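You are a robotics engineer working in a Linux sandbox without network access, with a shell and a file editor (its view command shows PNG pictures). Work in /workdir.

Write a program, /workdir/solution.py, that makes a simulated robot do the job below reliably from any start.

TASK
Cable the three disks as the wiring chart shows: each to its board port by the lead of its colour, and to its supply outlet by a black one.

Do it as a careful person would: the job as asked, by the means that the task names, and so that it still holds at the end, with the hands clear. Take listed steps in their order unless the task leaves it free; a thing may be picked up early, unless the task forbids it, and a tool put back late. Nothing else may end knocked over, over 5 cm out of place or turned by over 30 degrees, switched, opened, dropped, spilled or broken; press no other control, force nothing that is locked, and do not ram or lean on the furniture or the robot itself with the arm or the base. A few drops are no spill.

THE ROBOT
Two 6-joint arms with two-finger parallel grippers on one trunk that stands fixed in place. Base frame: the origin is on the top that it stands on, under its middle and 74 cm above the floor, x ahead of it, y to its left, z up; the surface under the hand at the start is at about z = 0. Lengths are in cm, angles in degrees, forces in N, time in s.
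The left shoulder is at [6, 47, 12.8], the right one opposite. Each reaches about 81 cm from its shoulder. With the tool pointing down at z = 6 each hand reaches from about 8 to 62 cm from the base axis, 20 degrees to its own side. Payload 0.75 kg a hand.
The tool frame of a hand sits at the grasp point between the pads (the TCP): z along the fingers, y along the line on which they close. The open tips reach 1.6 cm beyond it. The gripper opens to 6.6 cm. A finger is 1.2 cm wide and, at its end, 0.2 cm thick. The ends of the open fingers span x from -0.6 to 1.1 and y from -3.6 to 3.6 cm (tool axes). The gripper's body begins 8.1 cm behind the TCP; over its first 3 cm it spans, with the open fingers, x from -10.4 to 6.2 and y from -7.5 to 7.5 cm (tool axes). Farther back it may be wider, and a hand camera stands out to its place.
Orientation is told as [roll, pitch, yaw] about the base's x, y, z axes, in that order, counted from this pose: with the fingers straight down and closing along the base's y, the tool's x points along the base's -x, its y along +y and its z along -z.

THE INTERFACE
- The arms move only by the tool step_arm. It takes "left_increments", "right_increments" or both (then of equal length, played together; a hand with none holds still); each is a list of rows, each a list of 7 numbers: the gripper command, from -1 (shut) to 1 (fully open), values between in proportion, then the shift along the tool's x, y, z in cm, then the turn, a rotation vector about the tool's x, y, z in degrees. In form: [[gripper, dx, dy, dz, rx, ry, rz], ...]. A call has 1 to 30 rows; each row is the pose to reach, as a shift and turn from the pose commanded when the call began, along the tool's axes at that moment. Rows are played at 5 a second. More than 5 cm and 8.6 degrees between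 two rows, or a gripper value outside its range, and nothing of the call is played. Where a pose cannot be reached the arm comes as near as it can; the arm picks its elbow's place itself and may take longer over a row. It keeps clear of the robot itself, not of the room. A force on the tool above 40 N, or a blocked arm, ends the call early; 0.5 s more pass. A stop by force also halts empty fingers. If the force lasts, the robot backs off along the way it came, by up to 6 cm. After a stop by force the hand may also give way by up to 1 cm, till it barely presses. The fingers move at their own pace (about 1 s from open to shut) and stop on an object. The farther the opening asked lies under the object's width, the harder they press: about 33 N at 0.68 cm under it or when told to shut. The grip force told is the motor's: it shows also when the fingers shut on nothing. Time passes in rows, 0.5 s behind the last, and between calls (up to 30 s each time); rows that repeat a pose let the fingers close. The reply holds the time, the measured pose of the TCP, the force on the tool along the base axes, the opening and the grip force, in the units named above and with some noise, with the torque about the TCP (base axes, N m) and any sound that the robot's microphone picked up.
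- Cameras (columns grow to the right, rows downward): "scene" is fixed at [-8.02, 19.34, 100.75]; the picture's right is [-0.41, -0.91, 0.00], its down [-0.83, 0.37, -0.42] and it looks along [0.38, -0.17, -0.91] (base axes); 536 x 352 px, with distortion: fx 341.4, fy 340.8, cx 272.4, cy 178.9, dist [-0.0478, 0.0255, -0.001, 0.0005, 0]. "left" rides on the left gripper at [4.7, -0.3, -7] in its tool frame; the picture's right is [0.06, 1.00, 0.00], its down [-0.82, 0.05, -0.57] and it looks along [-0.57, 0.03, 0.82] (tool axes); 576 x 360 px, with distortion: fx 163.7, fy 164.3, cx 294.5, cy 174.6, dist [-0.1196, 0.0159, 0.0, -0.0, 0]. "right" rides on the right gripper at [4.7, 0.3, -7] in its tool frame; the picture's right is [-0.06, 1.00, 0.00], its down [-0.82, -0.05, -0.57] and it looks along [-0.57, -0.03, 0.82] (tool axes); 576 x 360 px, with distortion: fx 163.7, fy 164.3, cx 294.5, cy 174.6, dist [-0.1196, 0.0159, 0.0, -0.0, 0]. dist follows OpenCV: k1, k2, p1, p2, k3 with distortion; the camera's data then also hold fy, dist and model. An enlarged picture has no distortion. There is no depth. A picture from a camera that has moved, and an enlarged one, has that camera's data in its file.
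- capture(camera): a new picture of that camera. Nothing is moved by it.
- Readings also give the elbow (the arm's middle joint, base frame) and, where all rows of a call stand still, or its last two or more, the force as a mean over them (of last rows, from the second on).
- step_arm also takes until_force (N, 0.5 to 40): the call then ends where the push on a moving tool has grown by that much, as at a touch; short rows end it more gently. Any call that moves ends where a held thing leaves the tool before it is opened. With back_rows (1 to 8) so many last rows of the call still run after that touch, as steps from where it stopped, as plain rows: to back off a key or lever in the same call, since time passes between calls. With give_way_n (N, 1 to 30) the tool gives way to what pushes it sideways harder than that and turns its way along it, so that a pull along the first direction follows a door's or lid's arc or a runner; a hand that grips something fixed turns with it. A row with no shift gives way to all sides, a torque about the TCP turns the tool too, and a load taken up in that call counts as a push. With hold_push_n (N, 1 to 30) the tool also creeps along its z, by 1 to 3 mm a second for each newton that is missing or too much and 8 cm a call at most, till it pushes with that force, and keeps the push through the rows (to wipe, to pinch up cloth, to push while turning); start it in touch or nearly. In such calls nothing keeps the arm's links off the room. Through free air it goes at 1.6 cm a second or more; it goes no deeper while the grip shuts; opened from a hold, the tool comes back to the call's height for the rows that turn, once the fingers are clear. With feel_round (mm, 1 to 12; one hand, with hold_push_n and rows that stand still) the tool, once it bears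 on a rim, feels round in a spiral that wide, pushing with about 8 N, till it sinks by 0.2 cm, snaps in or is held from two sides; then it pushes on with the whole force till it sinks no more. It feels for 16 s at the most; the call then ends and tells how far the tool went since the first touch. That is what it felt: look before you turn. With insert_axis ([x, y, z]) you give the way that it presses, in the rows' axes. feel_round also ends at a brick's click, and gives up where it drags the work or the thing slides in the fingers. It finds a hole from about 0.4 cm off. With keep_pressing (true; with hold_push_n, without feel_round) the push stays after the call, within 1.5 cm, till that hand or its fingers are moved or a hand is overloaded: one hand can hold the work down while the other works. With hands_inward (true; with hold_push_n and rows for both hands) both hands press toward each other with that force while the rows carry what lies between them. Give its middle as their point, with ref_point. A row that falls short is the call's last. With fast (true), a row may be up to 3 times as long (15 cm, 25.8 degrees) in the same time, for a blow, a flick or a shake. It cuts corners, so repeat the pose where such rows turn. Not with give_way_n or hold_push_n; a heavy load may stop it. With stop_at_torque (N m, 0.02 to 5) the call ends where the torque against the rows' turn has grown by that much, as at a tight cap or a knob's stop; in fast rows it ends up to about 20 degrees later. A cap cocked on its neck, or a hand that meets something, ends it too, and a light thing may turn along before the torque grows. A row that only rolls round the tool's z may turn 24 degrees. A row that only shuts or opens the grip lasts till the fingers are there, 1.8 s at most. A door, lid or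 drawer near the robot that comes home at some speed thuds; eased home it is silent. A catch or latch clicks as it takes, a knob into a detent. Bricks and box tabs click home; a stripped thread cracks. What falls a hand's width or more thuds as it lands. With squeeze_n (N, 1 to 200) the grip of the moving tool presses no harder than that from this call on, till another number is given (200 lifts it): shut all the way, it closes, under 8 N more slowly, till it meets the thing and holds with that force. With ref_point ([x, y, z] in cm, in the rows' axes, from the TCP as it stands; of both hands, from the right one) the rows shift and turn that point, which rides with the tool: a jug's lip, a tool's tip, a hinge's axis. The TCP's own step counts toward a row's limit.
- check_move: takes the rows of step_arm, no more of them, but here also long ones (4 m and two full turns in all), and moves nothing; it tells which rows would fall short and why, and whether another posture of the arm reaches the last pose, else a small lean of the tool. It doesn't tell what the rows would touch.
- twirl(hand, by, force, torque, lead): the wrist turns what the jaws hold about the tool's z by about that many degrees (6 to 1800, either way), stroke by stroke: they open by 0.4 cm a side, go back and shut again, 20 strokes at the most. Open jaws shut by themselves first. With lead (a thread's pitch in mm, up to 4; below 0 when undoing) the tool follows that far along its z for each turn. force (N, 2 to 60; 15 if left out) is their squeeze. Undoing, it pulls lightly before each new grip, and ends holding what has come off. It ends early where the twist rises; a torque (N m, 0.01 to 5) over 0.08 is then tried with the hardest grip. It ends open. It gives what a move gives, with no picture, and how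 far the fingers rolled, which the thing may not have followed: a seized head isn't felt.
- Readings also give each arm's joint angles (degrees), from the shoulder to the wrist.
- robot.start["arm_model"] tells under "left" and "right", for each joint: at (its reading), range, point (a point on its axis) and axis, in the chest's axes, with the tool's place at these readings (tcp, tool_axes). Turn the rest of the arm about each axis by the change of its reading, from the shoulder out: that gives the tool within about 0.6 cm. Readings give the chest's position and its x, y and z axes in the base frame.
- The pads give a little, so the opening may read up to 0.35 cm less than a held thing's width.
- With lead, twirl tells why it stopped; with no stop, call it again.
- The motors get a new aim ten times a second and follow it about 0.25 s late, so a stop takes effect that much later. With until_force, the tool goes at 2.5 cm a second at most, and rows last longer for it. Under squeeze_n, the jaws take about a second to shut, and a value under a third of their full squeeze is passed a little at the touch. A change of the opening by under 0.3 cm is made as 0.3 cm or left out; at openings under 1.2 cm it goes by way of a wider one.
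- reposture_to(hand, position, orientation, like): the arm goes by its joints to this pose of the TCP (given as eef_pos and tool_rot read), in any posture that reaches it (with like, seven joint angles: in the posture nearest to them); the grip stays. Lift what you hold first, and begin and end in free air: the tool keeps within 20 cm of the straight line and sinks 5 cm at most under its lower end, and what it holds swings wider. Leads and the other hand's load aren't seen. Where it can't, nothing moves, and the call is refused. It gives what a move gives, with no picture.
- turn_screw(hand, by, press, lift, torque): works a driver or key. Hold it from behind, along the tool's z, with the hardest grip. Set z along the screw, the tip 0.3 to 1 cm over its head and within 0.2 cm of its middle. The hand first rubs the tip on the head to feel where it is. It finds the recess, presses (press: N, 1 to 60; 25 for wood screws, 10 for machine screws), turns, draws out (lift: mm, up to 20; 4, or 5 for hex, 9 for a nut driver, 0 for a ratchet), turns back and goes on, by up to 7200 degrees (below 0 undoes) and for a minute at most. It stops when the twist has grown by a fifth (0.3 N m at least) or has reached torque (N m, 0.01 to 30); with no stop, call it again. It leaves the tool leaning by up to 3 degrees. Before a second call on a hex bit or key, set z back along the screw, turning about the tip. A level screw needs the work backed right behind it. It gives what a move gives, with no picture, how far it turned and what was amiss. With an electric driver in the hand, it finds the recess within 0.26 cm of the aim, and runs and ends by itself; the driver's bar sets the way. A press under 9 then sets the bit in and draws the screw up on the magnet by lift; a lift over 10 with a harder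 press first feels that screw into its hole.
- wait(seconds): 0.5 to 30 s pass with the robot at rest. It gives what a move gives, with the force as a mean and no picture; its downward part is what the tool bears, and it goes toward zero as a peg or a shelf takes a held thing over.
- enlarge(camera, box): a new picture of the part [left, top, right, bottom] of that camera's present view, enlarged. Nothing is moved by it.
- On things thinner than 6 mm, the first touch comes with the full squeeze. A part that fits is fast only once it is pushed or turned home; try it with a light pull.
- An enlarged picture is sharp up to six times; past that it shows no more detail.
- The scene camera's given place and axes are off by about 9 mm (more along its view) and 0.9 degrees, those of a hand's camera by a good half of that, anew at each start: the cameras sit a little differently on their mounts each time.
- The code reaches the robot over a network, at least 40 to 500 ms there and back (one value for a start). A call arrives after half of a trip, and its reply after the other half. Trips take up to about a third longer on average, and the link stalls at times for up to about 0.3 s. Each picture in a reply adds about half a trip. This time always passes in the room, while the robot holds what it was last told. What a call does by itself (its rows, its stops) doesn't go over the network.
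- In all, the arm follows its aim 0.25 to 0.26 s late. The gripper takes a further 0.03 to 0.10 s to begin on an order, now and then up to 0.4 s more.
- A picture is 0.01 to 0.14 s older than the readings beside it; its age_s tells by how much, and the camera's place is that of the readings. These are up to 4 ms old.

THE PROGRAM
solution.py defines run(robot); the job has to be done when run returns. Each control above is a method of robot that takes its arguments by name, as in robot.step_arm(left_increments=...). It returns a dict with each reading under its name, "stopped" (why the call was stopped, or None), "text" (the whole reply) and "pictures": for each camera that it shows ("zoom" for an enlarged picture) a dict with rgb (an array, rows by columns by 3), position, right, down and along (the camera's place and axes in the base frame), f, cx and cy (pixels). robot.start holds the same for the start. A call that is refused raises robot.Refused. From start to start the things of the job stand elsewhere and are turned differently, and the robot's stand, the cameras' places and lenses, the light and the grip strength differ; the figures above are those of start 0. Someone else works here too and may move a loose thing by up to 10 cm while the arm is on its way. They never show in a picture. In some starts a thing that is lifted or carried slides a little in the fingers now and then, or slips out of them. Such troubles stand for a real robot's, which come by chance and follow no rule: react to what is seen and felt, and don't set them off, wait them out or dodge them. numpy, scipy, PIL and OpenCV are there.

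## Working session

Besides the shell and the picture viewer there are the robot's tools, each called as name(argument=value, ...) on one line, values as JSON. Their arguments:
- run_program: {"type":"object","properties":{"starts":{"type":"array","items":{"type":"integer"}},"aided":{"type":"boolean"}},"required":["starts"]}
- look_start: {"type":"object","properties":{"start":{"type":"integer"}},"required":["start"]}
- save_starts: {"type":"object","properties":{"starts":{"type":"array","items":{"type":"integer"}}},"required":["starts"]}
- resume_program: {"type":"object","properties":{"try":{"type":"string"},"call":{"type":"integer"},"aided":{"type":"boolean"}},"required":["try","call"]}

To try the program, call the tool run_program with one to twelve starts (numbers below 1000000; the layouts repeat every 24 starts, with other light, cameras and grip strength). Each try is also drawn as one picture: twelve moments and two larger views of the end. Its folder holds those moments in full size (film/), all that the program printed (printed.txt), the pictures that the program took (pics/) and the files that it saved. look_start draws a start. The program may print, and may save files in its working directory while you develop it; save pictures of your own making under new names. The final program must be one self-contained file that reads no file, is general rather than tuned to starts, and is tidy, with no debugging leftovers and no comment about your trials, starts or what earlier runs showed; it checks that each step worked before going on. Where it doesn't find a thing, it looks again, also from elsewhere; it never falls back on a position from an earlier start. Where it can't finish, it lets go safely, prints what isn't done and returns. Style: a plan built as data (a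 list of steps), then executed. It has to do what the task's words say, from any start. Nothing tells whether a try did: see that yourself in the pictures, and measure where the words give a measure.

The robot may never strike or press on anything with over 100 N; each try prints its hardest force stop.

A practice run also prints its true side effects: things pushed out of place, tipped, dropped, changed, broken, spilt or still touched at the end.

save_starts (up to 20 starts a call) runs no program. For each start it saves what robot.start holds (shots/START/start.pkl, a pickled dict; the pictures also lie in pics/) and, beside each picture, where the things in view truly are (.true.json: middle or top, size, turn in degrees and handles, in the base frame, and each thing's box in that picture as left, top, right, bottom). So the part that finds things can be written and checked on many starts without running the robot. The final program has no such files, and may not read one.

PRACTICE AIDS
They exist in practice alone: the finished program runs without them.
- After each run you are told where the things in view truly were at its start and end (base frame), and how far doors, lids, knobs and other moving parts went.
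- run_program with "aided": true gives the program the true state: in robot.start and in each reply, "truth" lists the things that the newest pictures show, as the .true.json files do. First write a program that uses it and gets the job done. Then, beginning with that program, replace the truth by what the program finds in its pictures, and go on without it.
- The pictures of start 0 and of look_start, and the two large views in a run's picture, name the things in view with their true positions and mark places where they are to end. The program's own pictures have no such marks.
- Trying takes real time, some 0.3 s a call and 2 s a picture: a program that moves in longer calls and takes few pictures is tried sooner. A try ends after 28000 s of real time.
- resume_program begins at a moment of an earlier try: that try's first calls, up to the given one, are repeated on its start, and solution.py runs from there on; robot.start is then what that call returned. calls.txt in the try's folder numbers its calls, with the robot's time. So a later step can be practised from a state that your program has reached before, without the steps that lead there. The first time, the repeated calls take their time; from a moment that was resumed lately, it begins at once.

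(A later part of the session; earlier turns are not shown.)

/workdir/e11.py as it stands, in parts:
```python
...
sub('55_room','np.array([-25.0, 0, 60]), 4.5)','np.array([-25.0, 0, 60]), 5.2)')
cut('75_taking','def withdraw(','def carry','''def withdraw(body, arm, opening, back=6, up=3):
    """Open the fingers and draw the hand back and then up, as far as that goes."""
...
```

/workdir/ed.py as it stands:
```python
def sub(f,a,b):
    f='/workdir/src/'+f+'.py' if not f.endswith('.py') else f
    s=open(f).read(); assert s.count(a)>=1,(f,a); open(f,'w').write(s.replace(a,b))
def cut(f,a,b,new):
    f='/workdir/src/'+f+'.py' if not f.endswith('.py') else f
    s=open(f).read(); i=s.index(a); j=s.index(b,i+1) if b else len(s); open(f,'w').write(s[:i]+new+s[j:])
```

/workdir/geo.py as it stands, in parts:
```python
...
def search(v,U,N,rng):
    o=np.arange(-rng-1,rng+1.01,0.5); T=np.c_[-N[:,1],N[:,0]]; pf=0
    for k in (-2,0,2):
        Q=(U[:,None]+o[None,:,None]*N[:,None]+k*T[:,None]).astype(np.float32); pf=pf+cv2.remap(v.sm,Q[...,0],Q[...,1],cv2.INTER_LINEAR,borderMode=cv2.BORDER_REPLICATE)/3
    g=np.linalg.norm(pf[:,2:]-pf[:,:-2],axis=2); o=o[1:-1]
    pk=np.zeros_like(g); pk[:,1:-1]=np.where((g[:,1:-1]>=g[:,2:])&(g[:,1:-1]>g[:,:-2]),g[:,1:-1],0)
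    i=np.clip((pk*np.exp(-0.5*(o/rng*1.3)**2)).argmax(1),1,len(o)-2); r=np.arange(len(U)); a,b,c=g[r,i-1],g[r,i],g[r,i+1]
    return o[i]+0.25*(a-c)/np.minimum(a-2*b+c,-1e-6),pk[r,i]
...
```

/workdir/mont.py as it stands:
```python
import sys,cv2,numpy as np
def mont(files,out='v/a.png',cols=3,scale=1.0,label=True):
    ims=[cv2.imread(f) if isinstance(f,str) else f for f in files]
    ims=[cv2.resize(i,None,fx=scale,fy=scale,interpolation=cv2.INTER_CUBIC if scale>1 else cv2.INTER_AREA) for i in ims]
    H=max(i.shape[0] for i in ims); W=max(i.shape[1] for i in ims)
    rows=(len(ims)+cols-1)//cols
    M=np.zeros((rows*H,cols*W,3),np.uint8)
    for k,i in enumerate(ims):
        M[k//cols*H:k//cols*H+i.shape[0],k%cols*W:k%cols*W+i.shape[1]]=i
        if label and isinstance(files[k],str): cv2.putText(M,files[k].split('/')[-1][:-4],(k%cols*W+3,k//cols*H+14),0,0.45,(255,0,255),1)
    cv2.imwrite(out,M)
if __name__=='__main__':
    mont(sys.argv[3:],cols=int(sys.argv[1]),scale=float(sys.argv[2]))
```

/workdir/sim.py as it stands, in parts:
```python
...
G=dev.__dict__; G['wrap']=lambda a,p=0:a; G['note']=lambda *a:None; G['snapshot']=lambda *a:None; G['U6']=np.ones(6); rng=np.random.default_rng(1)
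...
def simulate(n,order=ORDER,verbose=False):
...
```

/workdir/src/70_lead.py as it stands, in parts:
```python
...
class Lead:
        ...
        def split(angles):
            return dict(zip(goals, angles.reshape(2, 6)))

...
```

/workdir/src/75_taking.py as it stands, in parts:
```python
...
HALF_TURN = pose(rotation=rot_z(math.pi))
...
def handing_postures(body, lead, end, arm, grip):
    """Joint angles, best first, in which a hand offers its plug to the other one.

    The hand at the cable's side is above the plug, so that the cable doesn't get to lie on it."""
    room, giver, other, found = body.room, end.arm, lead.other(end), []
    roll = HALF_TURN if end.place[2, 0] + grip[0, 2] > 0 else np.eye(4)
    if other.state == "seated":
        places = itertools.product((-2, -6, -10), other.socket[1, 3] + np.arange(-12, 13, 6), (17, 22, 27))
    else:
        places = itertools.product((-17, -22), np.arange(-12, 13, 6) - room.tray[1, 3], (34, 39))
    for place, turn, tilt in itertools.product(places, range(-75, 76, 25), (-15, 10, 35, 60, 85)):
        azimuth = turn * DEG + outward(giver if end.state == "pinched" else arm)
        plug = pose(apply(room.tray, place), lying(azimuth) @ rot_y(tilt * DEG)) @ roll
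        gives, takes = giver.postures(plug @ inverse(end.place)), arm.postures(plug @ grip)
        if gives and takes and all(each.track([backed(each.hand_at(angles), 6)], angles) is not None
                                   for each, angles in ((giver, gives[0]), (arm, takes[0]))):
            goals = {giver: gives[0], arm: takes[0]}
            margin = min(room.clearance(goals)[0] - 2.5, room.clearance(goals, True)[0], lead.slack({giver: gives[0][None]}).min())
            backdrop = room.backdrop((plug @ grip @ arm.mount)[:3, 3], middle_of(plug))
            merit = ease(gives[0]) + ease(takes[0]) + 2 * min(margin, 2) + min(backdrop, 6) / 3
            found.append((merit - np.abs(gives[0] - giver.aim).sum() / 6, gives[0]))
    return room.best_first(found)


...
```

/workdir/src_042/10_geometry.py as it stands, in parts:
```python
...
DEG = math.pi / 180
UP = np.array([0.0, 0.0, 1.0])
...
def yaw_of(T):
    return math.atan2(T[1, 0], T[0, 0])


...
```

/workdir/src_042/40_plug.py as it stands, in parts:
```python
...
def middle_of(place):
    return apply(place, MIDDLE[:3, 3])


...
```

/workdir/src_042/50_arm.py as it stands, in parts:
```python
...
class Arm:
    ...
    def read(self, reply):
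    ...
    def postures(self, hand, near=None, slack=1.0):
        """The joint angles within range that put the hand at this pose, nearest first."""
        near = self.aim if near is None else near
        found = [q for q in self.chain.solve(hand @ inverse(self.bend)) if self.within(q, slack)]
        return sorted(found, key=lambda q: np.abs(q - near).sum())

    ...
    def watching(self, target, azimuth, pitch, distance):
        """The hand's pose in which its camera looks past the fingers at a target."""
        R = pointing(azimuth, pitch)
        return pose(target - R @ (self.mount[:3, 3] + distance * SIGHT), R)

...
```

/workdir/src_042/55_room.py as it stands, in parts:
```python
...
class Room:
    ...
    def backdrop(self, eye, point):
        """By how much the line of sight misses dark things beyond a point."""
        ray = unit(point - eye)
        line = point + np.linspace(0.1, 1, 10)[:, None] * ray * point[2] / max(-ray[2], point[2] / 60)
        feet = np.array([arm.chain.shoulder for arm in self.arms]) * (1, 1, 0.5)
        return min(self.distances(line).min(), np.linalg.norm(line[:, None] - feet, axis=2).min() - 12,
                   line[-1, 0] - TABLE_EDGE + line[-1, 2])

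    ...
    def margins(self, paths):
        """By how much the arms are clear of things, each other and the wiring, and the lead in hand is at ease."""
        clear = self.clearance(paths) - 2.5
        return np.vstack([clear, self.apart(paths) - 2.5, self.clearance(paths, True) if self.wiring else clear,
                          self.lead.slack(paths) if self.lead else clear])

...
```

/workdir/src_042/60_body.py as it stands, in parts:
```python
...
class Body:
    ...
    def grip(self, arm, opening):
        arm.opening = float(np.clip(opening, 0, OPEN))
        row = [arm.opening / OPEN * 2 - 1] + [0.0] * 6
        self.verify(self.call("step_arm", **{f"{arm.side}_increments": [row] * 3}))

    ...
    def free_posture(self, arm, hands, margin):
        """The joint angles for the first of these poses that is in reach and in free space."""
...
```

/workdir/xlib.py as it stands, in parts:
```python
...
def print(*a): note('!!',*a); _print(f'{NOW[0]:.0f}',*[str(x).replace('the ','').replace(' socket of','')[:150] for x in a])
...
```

View /workdir/v/b.png

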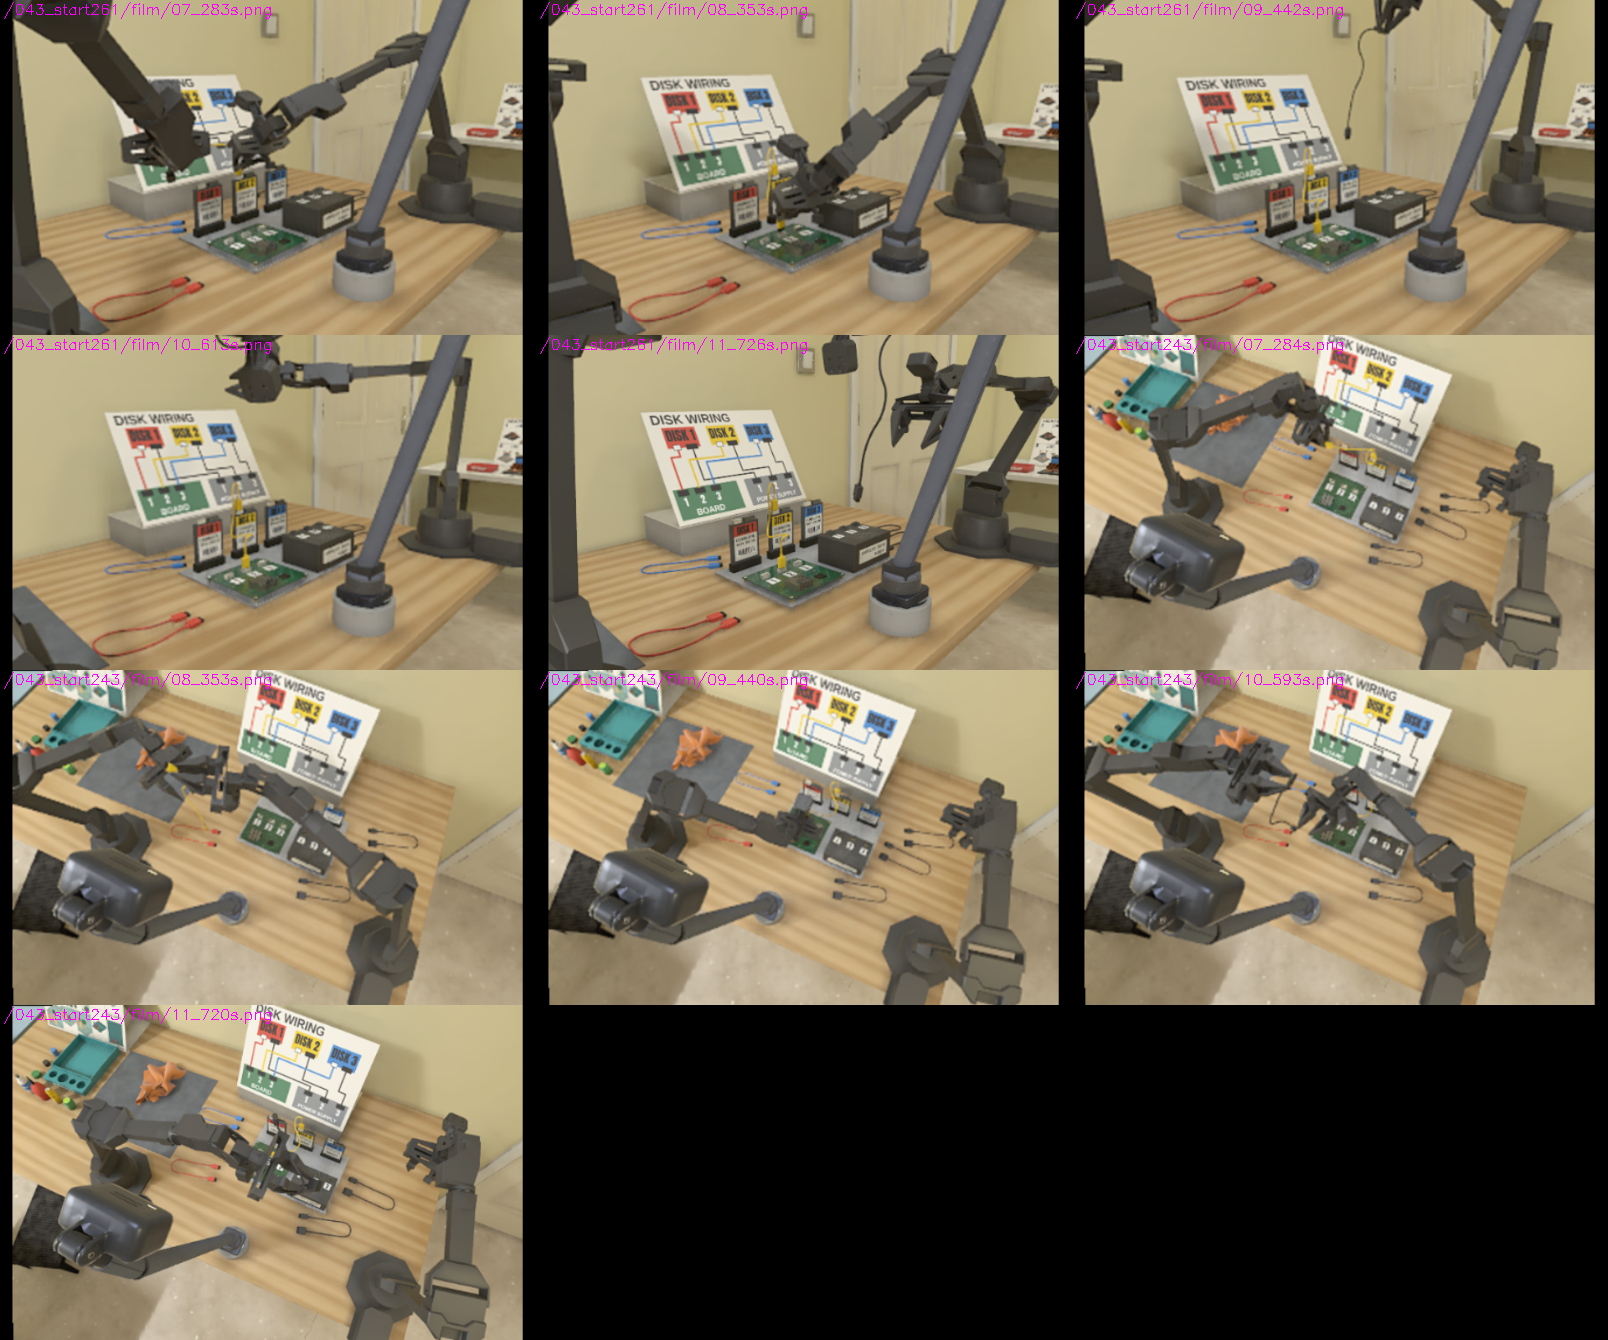

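```bash
cd /workdir && export OMP_NUM_THREADS=1; sed -n 190,194p runs/043_start261/calls.txt | cut -c1-300; ls runs/043_start261/pics | tail -3; python3 - <<'E'
from dev import *
for n,ids in ((261,(52,57,62,66)),(243,(73,77))):
    o=pickle.load(open(f'runs/043_start{n}/log.pkl','rb'))
    for i in ids:
        e=o['log'][i-1]; print(n,i,e['side'],(e['joints']/DEG).round(),'down in hand',e['hand'][:3,:3].T@-UP, e['hand'][:3,3])
E
```

```text
190 477.0 s enlarge
191 477.8 s enlarge
192 483.5 s step_arm
193 488.6 s step_arm
194 491.4 s wait
291_zoom.png
296_zoom.json
296_zoom.png
261 52 left [ 82.  18. 107.  -4. -73.   7.] down in hand [ 0.81 -0.02 -0.59] [ 9.93 -8.51 33.96]
261 57 left [ 96. -26. 113.  78. -31. 104.] down in hand [-0.98 -0.   -0.18] [ 9.92  6.41 47.78]
261 62 left [ 96. -26. 111.  90. -30.  93.] down in hand [-0.99 -0.02 -0.12] [10.06  6.68 48.01]
261 66 left [107. -18. 104.  89. -60.  91.] down in hand [-0.99 -0.02 -0.12] [10.67  6.77 47.97]
243 73 left [  66.   36.   78.  137.   95. -120.] down in hand [ 0.75 -0.02 -0.66] [12.75 -8.69 34.42]
243 77 left [ 66. -25. 108.  88.  22.  97.] down in hand [-1.    0.02 -0.07] [15.35  6.12 47.89]
```

View /workdir/v/a.png

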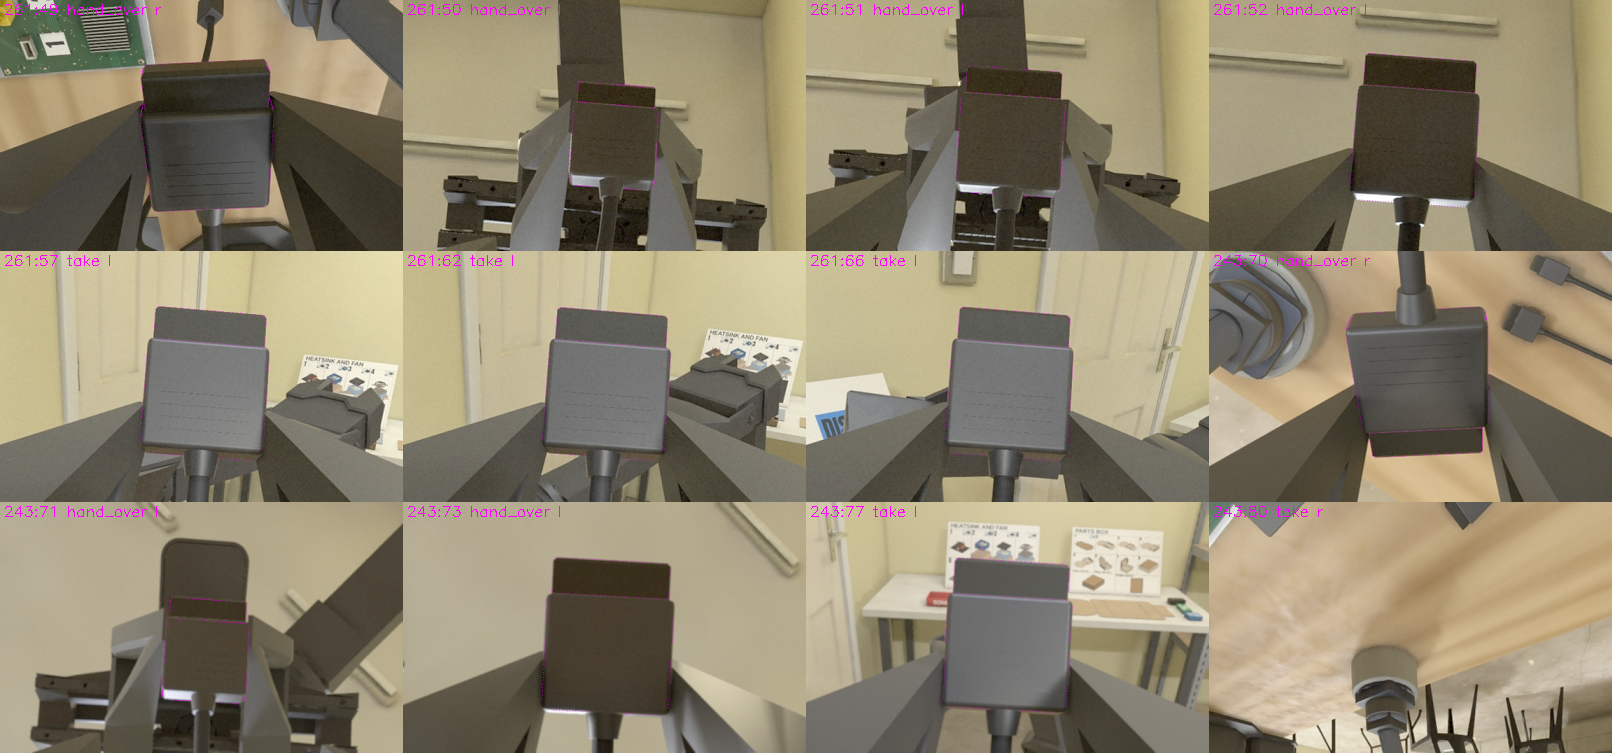

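```bash
cd /workdir && export OMP_NUM_THREADS=1; python3 - <<'E'
from ed import *
sub('75_taking','roll = HALF_TURN if end.place[2, 0] + grip[0, 2] > 0 else np.eye(4)','roll = HALF_TURN if (grip[0, 2] if end.state == "pinched" else end.place[2, 0]) > 0 else np.eye(4)')
E
python3 - <<'E'
import glob,re
for f in sorted(glob.glob('/workdir/runs/0[34][70123]_*/notes.txt')):
    if not re.search('037|04',f): continue
    L=open(f).read().split('\n'); col=None
    for i,l in enumerate(L):
        if ' TAKE ' in l: col=('power' in l or 'outlet' in l); who=l.split()[2]; kind='thick' if 'outlet' in l else 'wide'
        if 'meeting' in l and col:
            h=[]
            for m in L[i+1:]:
                if 'hanging 0' not in m: break
                h.append(m.split()[2])
            print(who,kind,re.sub(r'\s+',' ',' '.join(re.findall(r'meeting (\[.*?\]) (\S+)',l)[0])),h,f.split('/')[3])
E
```

```text
right wide [15.81 -6. 17. ] -90.0 ['0.51'] 037_start124
left wide [15.81 6. 11. ] 90.0 ['0.51'] 037_start124
left wide [15.81 6. 11. ] 90.0 ['0.63'] 037_start124
right wide [10.99 8. 17. ] -70.0 ['0.31', '0.6', '0.3'] 037_start126
left wide [ 2.99 18. 11. ] 130.0 ['0.52'] 037_start126
left wide [10.99 6. 17. ] 90.0 ['0.43'] 037_start126
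right wide [11.46 0. 17. ] -90.0 ['0.49'] 037_start127
right wide [11.46 0. 17. ] -90.0 ['0.53'] 037_start127
left wide [15.45 18. 11. ] 70.0 ['0.63'] 037_start127
right wide [10.52 8. 17. ] -70.0 ['0.47'] 037_start128
right wide [10.52 -6. 17. ] -90.0 ['0.64'] 037_start128
left wide [ 2.52 18. 11. ] 130.0 ['0.41'] 037_start128
right wide [11.49 8. 17. ] -70.0 ['0.23', '0.74', '0.31'] 037_start131
left wide [ 7.49 12. 17. ] 110.0 ['0.44'] 037_start131
left wide [ 3.49 18. 11. ] 130.0 ['0.49'] 037_start131
right wide [11.66 0. 17. ] -90.0 ['0.53'] 037_start133
right wide [11.66 0. 17. ] -90.0 ['0.54'] 037_start133
left wide [11.66 18. 17. ] 90.0 ['0.45'] 037_start133
right wide [ 7.88 -6. 17. ] -90.0 ['0.57'] 037_start135
left thick [-0.04 18. 11. ] 130.0 ['0.48'] 037_start135
left wide [-0.04 18. 11. ] 130.0 ['0.56'] 037_start135
right wide [ 12.96 -12. 11. ] -90.0 ['0.56'] 037_start138
right wide [ 12.96 -12. 11. ] -90.0 ['0.62'] 037_start138
left wide [12.96 6. 17. ] 90.0 ['0.31', '0.77', '0.37'] 037_start138
right wide [10.6 0. 17. ] -90.0 ['0.63'] 037_start139
right wide [10.6 0. 17. ] -90.0 ['0.59'] 037_start139
left wide [10.6 0. 17. ] 90.0 ['0.72'] 037_start139
right wide [ 7.84 -6. 17. ] -90.0 ['0.5'] 037_start140
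left wide [-0.16 18. 11. ] 130.0 ['0.55'] 037_start140
left wide [-0.16 18. 11. ] 130.0 ['0.16', '0.25', '0.5'] 037_start140
right wide [ 9.81 8. 17. ] -70.0 ['0.53'] 037_start142
right wide [ 9.81 8. 17. ] -70.0 ['0.53'] 037_start142
left wide [ 9.81 -8. 17. ] 70.0 ['0.44'] 037_start142
right wide [11.71 0. 17. ] -90.0 ['0.7'] 037_start143
left wide [ 7.71 18. 17. ] 110.0 ['0.42'] 037_start143
left wide [11.71 -8. 17. ] 90.0 ['0.64'] 037_start143
right wide [ 13.29 -12. 11. ] -90.0 ['0.66'] 040_start240
right wide [ 13.29 -12. 11. ] -90.0 ['0.56'] 040_start240
left wide [13.29 -8. 17. ] 90.0 ['0.46'] 040_start240
right wide [14.16 8. 17. ] -90.0 ['0.5'] 040_start241
right wide [14.16 8. 17. ] -90.0 ['0.46'] 040_start241
left wide [10.16 12. 11. ] 110.0 ['0.37', '0.7', '0.42'] 040_start241
left wide [10.16 12. 14. ] 95.96 ['0.74'] 040_start241
right wide [11.17 -6. 17. ] -90.0 ['0.51'] 040_start242
left wide [ 3.22 18. 11. ] 130.0 ['0.59'] 040_start242
left wide [ 3.22 18. 11. ] 130.0 ['0.63'] 040_start242
left wide [ 3.22 13. 14. ] 112.73 ['0.65'] 040_start242
right wide [11.26 0. 17. ] -90.0 ['0.63'] 040_start243
right wide [11.26 0. 17. ] -90.0 ['0.54'] 040_start243
right thick [11.26 0. 17. ] -90.0 ['0.71'] 040_start243
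left wide [11.26 12. 17. ] 90.0 ['0.32', '0.18', '0.19', '0.34', '0.28'] 040_start243
left wide [11.26 12. 11. ] 110.0 ['0.46'] 040_start243
left wide [15.25 0. 17. ] 70.0 ['0.23', '0.3', '0.28', '0.19', '0.33'] 040_start243
left wide [15.25 5. 15. ] -148.94 ['0.3', '0.39', '0.44'] 040_start243
left wide [15.25 5. 13. ] 41.08 ['0.31', '0.23', '0.2', '0.36', '0.3', '0.17', '0.42'] 040_start243
right thick [ 7.26 -12. 17. ] -110.0 ['0.56'] 040_start243
right thick [ 7.26 -12. 15. ] -58.59 ['0.4'] 040_start243
right wide [ -1.91 -18. 11. ] -110.0 ['0.58'] 040_start245
right wide [ -1.91 -18. 11. ] -110.0 ['0.59'] 040_start245
right thick [ 6.06 -6. 17. ] -90.0 ['0.5'] 040_start245
left wide [-1.91 18. 11. ] 130.0 ['0.54'] 040_start245
right wide [ 12.54 -12. 11. ] -90.0 ['0.43'] 040_start249
left wide [12.54 -8. 17. ] 70.0 ['0.62'] 040_start249
left wide [12.54 -8. 17. ] 90.0 ['0.56'] 040_start249
right wide [15.58 8. 17. ] -70.0 ['0.52'] 040_start250
right wide [11.58 0. 17. ] -90.0 ['0.6'] 040_start250
left wide [11.58 -8. 17. ] 90.0 ['0.72'] 040_start250
right wide [ 7.79 -6. 17. ] -90.0 ['0.55'] 040_start255
left wide [-0.13 18. 11. ] 130.0 ['0.45'] 040_start255
left wide [-0.13 18. 11. ] 130.0 ['0.57'] 040_start255
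right wide [11.38 0. 17. ] -90.0 ['0.22', '0.62', '0.49'] 040_start256
right wide [11.38 0. 17. ] -90.0 ['0.18', '0.59', '0.52'] 040_start256
right wide [11.38 0. 17. ] -90.0 ['0.17', '0.6', '0.51'] 040_start256
right wide [14.9 -6. 17. ] -90.0 ['0.61'] 040_start257
right wide [14.9 -6. 17. ] -90.0 ['0.68'] 040_start257
left wide [14.9 6. 11. ] 90.0 ['0.6'] 040_start257
right wide [ 9.41 8. 17. ] -70.0 ['0.52'] 040_start261
right wide [ 9.41 8. 17. ] -70.0 ['0.62'] 040_start261
right thick [ 9.41 8. 17. ] -70.0 ['0.55'] 040_start261
left wide [ 1.41 18. 11. ] 130.0 ['0.46'] 040_start261
right wide [11.75 0. 17. ] -90.0 ['0.53'] 040_start263
left wide [11.75 -8. 17. ] 70.0 ['0.53'] 040_start263
left wide [11.75 -8. 17. ] 90.0 ['0.65'] 040_start263
left wide [15.26 18. 11. ] 70.0 ['0.49'] 041_start243
right thick [15.26 8. 17. ] -90.0 ['0.25'] 041_start243
left wide [ 1.41 18. 11. ] 130.0 ['0.57'] 041_start261
right thick [ 9.4 -6. 17. ] -90.0 ['0.33', '0.31', '0.44'] 041_start261
right thick [ 9.4 -11. 15. ] -15.25 ['0.43'] 041_start261
right thick [ 9.4 -11. 13. ] 3.8 ['0.35', '0.49', '0.28'] 041_start261
right thick [ 9.4 -16. 11. ] -20.42 [] 041_start261
left wide [15.24 18. 11. ] 70.0 ['0.51'] 042_start243
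right thick [15.24 8. 17. ] -90.0 ['0.34'] 042_start243
right wide [11.38 0. 17. ] -90.0 ['0.23', '0.47', '0.44'] 042_start256
left thick [11.38 12. 11. ] 110.0 ['0.68'] 042_start256
left thick [11.38 17. 9. ] -77.98 [] 042_start256
left wide [ 1.4 18. 11. ] 130.0 ['0.59'] 042_start261
right thick [ 9.39 -6. 17. ] -90.0 ['0.49'] 042_start261
right thick [ 9.39 -11. 15. ] -89.68 ['0.53'] 042_start261
right thick [ 9.39 -16. 13. ] -70.4 ['0.42'] 042_start261
right thick [ 13.28 -12. 11. ] -90.0 ['0.62'] 043_start240
right thick [15.25 8. 17. ] -90.0 ['0.32'] 043_start243
right thick [ 11.26 -12. 11. ] -90.0 ['0.24', '0.32', '0.27', '0.26', '0.2'] 043_start243
right thick [ 9.42 8. 17. ] -70.0 ['0.32', '0.28', '0.2'] 043_start261
right thick [ 9.42 8. 17. ] -70.0 ['0.31', '0.25', '0.22'] 043_start261
right thick [ 9.42 8. 17. ] -50.0 ['0.26', '0.25', '0.18'] 043_start261
right thick [ 9.42 -6. 17. ] -90.0 [] 043_start261
left wide [15.66 6. 11. ] 90.0 ['0.56'] 043_start4
left wide [15.66 6. 9. ] 119.88 ['0.53'] 043_start4
right thick [10.93 -6. 17. ] -90.0 ['0.54'] 043_start6
```

```bash
cd /workdir && grep -n -A8 "def watching" src/50_arm.py; grep -n -A6 "def pointing\|def outward" src/*.py
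```

```text
137:    def watching(self, target, azimuth, pitch, distance):
138-        """The hand's pose in which its camera looks past the fingers at a target."""
139-        R = pointing(azimuth, pitch)
140-        return pose(target - R @ (self.mount[:3, 3] + distance * SIGHT), R)
141-
142-    def cover_fingers(self, picture):
143-        for side in (1, -1):
144-            corners = picture.pixels(apply(inverse(self.mount), finger_corners(self.width, side)))
145-            inner = corners[3] + unit(corners[3] - corners[2]) * 1500
src/10_geometry.py:78:def pointing(azimuth, pitch):
src/10_geometry.py-79-    """Axes whose z points down, swung up by pitch toward the azimuth, with y level."""
src/10_geometry.py-80-    return rot_z(azimuth) @ rot_y(math.pi - pitch)
src/10_geometry.py-81-
src/10_geometry.py-82-
src/10_geometry.py-83-def rot(vector):
src/10_geometry.py-84-    return cv2.Rodrigues(np.asarray(vector, float))[0]
--
src/65_survey.py:11:def outward(arm):
src/65_survey.py-12-    """The azimuth from the middle of the table to the arm's own side."""
src/65_survey.py-13-    return -arm.chain.sign * 90 * DEG
src/65_survey.py-14-
src/65_survey.py-15-
src/65_survey.py-16-def watch(body, arm, target, azimuth, pitch, distance, turns=(0, -20, 20, -45, 45, -75, 75)):
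src/65_survey.py-17-    """Bring the camera to about this view of a target. Tells whether there is such a view."""
```

```bash
cd /workdir && export OMP_NUM_THREADS=1; grep -n "SIGHT =\|JOINT_LOW\b.*=\|JOINT_HIGH.*=\|JOINT_MARGIN.*=" src/50_arm.py | head -4; grep -n -A12 "def postures" src/50_arm.py; cat > t63.py <<'E'
from sim import *
import sim
_fh=G['find_hanging']; _d=G['dangle']; _mp=G['meeting_places']
def fh(body,end,arm):
    room, middle, azimuth = body.room, middle_of(end.place), yaw_of(end.place) + math.pi; V=[]
    for turn, pitch in itertools.product(range(-80, 81, 20), (0, 12, 25, 38, 50)):
        hand = arm.watching(middle, azimuth + turn * DEG, pitch * DEG, 23)
        angles, eye = body.free_posture(arm, [hand], 0.0), (hand @ arm.mount)[:3, 3]
        if angles is not None: V.append((turn,pitch,round(room.backdrop(eye,middle))))
    if end.colour=='black': print('   ',arm.side,middle.round(),len(V),sorted(V,key=lambda v:-v[2])[:7])
    return _fh(body,end,arm)
def dangle(body,lead,end,choices):
    a=end.arm.aim; _d(body,lead,end,choices); r=(end.arm.aim-a)[3::2].sum()/DEG
    if abs(r)>200: print('    ROLL',end.colour,end.state,round(r),(a/DEG).round(),(end.arm.aim/DEG).round())
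G['find_hanging']=fh; G['dangle']=dangle
for n in eval(sys.argv[1]): simulate(n); sys.stdout.flush()
E
(timeout 280 python3 t63.py "(21,16,1)" > t62a.txt &) ; timeout 280 python3 t63.py "(3,0,10)"; sleep 12; cat t62a.txt
```

```text
5:SIGHT = rot_y(-8 * DEG)[:, 2]  # the camera's line of sight past the fingers, in the tool's axes
10:JOINT_MARGIN = 4 * DEG
101:    def postures(self, hand, near=None, slack=1.0):
102-        """The joint angles within range that put the hand at this pose, nearest first."""
103-        near = self.aim if near is None else near
104-        found = [q for q in self.chain.solve(hand @ inverse(self.bend)) if self.within(q, slack)]
105-        return sorted(found, key=lambda q: np.abs(q - near).sum())
106-
107-    def track(self, hands, start=None, slack=1.0):
108-        """Joint angles along straight lines through these poses, or None if the arm can't follow."""
109-        path = [self.aim if start is None else start]
110-        for goal in hands:
111-            origin = self.hand_at(path[-1])
112-            distance, angle = gap(origin, goal)
113-            count = math.ceil(max(distance / 1.5, angle / (5 * DEG), 1))
    right [11.  0. 17.] 12 [(0, 38, 11), (-20, 50, 9), (0, 50, 9), (20, 38, 9), (-20, 38, 7), (20, 50, 7), (-40, 50, 6)]
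    right [11.  0. 17.] 12 [(0, 38, 11), (-20, 50, 9), (0, 50, 9), (20, 38, 9), (-20, 38, 7), (20, 50, 7), (-40, 50, 6)]
    right [15.  8. 17.] 11 [(0, 38, 12), (20, 38, 12), (-40, 50, 11), (-20, 50, 11), (-20, 38, 10), (40, 38, 9), (-40, 38, 8)]
3 [32.22 -7.33] 25s rows 3459 singular 43
   
    right [ 13. -12.  11.] 18 [(0, 50, 9), (0, 38, 8), (-20, 38, 6), (80, 38, 5), (-20, 50, 4), (20, 38, 4), (-40, 38, 3)]
    right [ 13. -12.  11.] 17 [(0, 50, 9), (0, 38, 8), (-20, 38, 6), (80, 38, 5), (-20, 50, 4), (20, 38, 4), (-40, 38, 3)]
    left [13. 12. 11.] 18 [(0, 50, 9), (0, 38, 8), (20, 38, 6), (-80, 38, 5), (-20, 38, 4), (20, 50, 4), (-20, 50, 3)]
0 [34.28 -5.07] 27s rows 3434 singular 68
   
    right [12.  0. 17.] 12 [(0, 38, 11), (0, 50, 10), (20, 38, 9), (-20, 50, 8), (20, 50, 7), (-20, 38, 6), (40, 38, 5)]
    right [12.  0. 17.] 12 [(0, 38, 11), (0, 50, 10), (20, 38, 9), (-20, 50, 8), (20, 50, 7), (-20, 38, 6), (40, 38, 5)]
    left [12. 12. 17.] 13 [(0, 50, 9), (-20, 50, 4), (20, 50, 1), (40, 50, 0), (60, 38, 0), (60, 50, 0), (80, 38, 0)]
10 [32.61 -4.77] 22s rows 3186 singular 48
   
    right [ 9.  8. 17.] 9 [(-20, 38, 11), (-40, 38, 10), (0, 38, 8), (-40, 50, 6), (0, 50, 4), (20, 38, 3), (-20, 50, 2)]
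    right [ 9.  8. 17.] 9 [(-20, 38, 11), (-40, 38, 10), (0, 38, 8), (-40, 50, 6), (0, 50, 4), (20, 38, 3), (-20, 50, 2)]
    right [ 9.  8. 17.] 9 [(-20, 38, 11), (-40, 38, 10), (0, 38, 8), (-40, 50, 6), (0, 50, 4), (20, 38, 3), (-20, 50, 2)]
21 [26.36 -6.31] 27s rows 3384 singular 29
   red1: pick-l0 take-r1 plug-l0[4s] plug-r1
    right [11.  0. 17.] 12 [(-40, 50, 13), (-40, 38, 12), (-20, 38, 12), (-20, 50, 12), (0, 38, 11), (0, 50, 10), (20, 38, 9)]
    right [11.  0. 17.] 12 [(-40, 50, 13), (-40, 38, 12), (-20, 38, 12), (-20, 50, 12), (0, 38, 11), (0, 50, 10), (20, 38, 9)]
    right [11.  0. 17.] 12 [(-40, 50, 13), (-40, 38, 12), (-20, 38, 12), (-20, 50, 12), (0, 38, 11), (0, 50, 10), (20, 38, 9)]
16 [ 28.28 -26.6 ] 28s rows 3954 singular 46
   
    right [14.  8. 17.] 11 [(0, 38, 11), (20, 38, 11), (-40, 50, 10), (-20, 50, 10), (-20, 38, 9), (-40, 38, 8), (40, 38, 8)]
    right [14.  8. 17.] 11 [(0, 38, 11), (20, 38, 11), (-40, 50, 10), (-20, 50, 10), (-20, 38, 9), (-40, 38, 8), (40, 38, 8)]
    left [14. 18. 11.] 15 [(-80, 38, 8), (-60, 38, 8), (-40, 38, 8), (0, 38, 8), (-20, 38, 7), (20, 38, 6), (-40, 50, 4)]
    left [14. 13.  9.] 17 [(-80, 38, 8), (0, 38, 7), (0, 50, 7), (-60, 38, 6), (-20, 38, 6), (-80, 50, 5), (-40, 38, 5)]
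1 [31.16 -6.34] 25s rows 3494 singular 39
   
```

```bash
cd /workdir && export OMP_NUM_THREADS=1; cat > t64.py <<'E'
from sim import *
import sim
_fh=G['find_hanging']
def fh(body,end,arm):
    room, middle, azimuth = body.room, middle_of(end.place), yaw_of(end.place) + math.pi; print(arm.side,middle)
    for turn, pitch,d in itertools.product((0,), (12, 25, 38), (18,23,28)):
        hand = arm.watching(middle, azimuth + turn * DEG, pitch * DEG, d)
        print('  ',turn,pitch,d,[room.margins({arm:q[None]}).ravel().round(1) for q in arm.postures(hand)[:1]])
    return _fh(body,end,arm)
G['find_hanging']=fh
simulate(3,((3,'power'),(2,'power'),(1,'power')),True); simulate(10,((1,'power'),),True)
E
timeout 280 python3 t64.py
```

```text
right [11.25  0.   17.  ]
   0 12 18 [array([ 9.1,  1.1,  9.1,  9. , -1.9])]
   0 12 23 [array([ 9.5, -3.6,  9.5,  9. , -2.7])]
   0 12 28 []
   0 25 18 [array([ 9.5,  2.1,  9.5,  9. , -3.2])]
   0 25 23 [array([10.2,  2.2, 10.2,  9. , -1.4])]
   0 25 28 [array([10.2,  4.6, 10.2,  9. ,  3.4])]
   0 38 18 [array([10.2,  7. , 10.2,  9. ,  1.3])]
   0 38 23 [array([10.2,  8.7, 10.2,  9. ,  4.8])]
   0 38 28 [array([10.1, 11.9, 10.1,  9. ,  9. ])]
right [11.25  0.   17.  ]
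   0 12 18 [array([ 9.1,  1.1, 11.6,  9. , -1.9])]
   0 12 23 [array([ 9.5, -3.6, 12. ,  9. , -2.7])]
   0 12 28 []
   0 25 18 [array([ 9.5,  2.1, 12. ,  9. , -3.2])]
   0 25 23 [array([10.2,  2.2, 12.7,  9. , -1.4])]
   0 25 28 [array([10.2,  4.6, 12.7,  9. ,  3.4])]
   0 38 18 [array([10.2,  7. , 12.7,  9. ,  1.3])]
   0 38 23 [array([10.2,  8.7, 12.7,  9. ,  4.8])]
   0 38 28 [array([10.1, 11.9, 12.6,  9. ,  9. ])]
right [15.25  8.   17.  ]
   0 12 18 []
   0 12 23 []
   0 12 28 []
   0 25 18 [array([ 9.3, -3. , 11.8,  9. , -3.5])]
   0 25 23 [array([ 9.5, -3.7, 12. ,  9. , -2.1])]
   0 25 28 [array([ 9.6, -2.1, 12.1,  9. ,  1.9])]
   0 38 18 [array([10. ,  0.2, 12.5,  9. , -2. ])]
   0 38 23 [array([10.1,  0.3, 12.6,  9. ,  1.5])]
   0 38 28 [array([10.2,  2.7, 12.7,  9. ,  5.9])]
3 [32.22 -7.33] 11s rows 1950 singular 21
   bla3: pick-r1 hand-l1 take-r0 plug-r0 hand-r1 plug-r1
   bla2: pick-r1 hand-l1 take-r0 plug-r0 hand-r1 plug-r1
   bla1: pick-r0 hand-l0 take-r1 plug-l0 plug-r1
left [11.61 -8.   17.  ]
   0 12 18 []
   0 12 23 []
   0 12 28 []
   0 25 18 [array([ 8.7, -3. ,  8.7,  9. , -3.4])]
   0 25 23 [array([ 9.6, -3.8,  9.6,  9. , -2. ])]
   0 25 28 [array([ 9.7, -2. ,  9.7,  9. ,  2. ])]
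   0 38 18 [array([ 8.2,  0.3,  8.2,  9. , -2.1])]
   0 38 23 [array([10.2,  0.3, 10.2,  9. ,  1.5])]
   0 38 28 [array([10.2,  2.7, 10.2,  9. ,  5.9])]
10 [32.61 -4.77] 2s rows 458 singular 6
   bla1: pick-r1 take-l0 plug-l0 plug-r1
```

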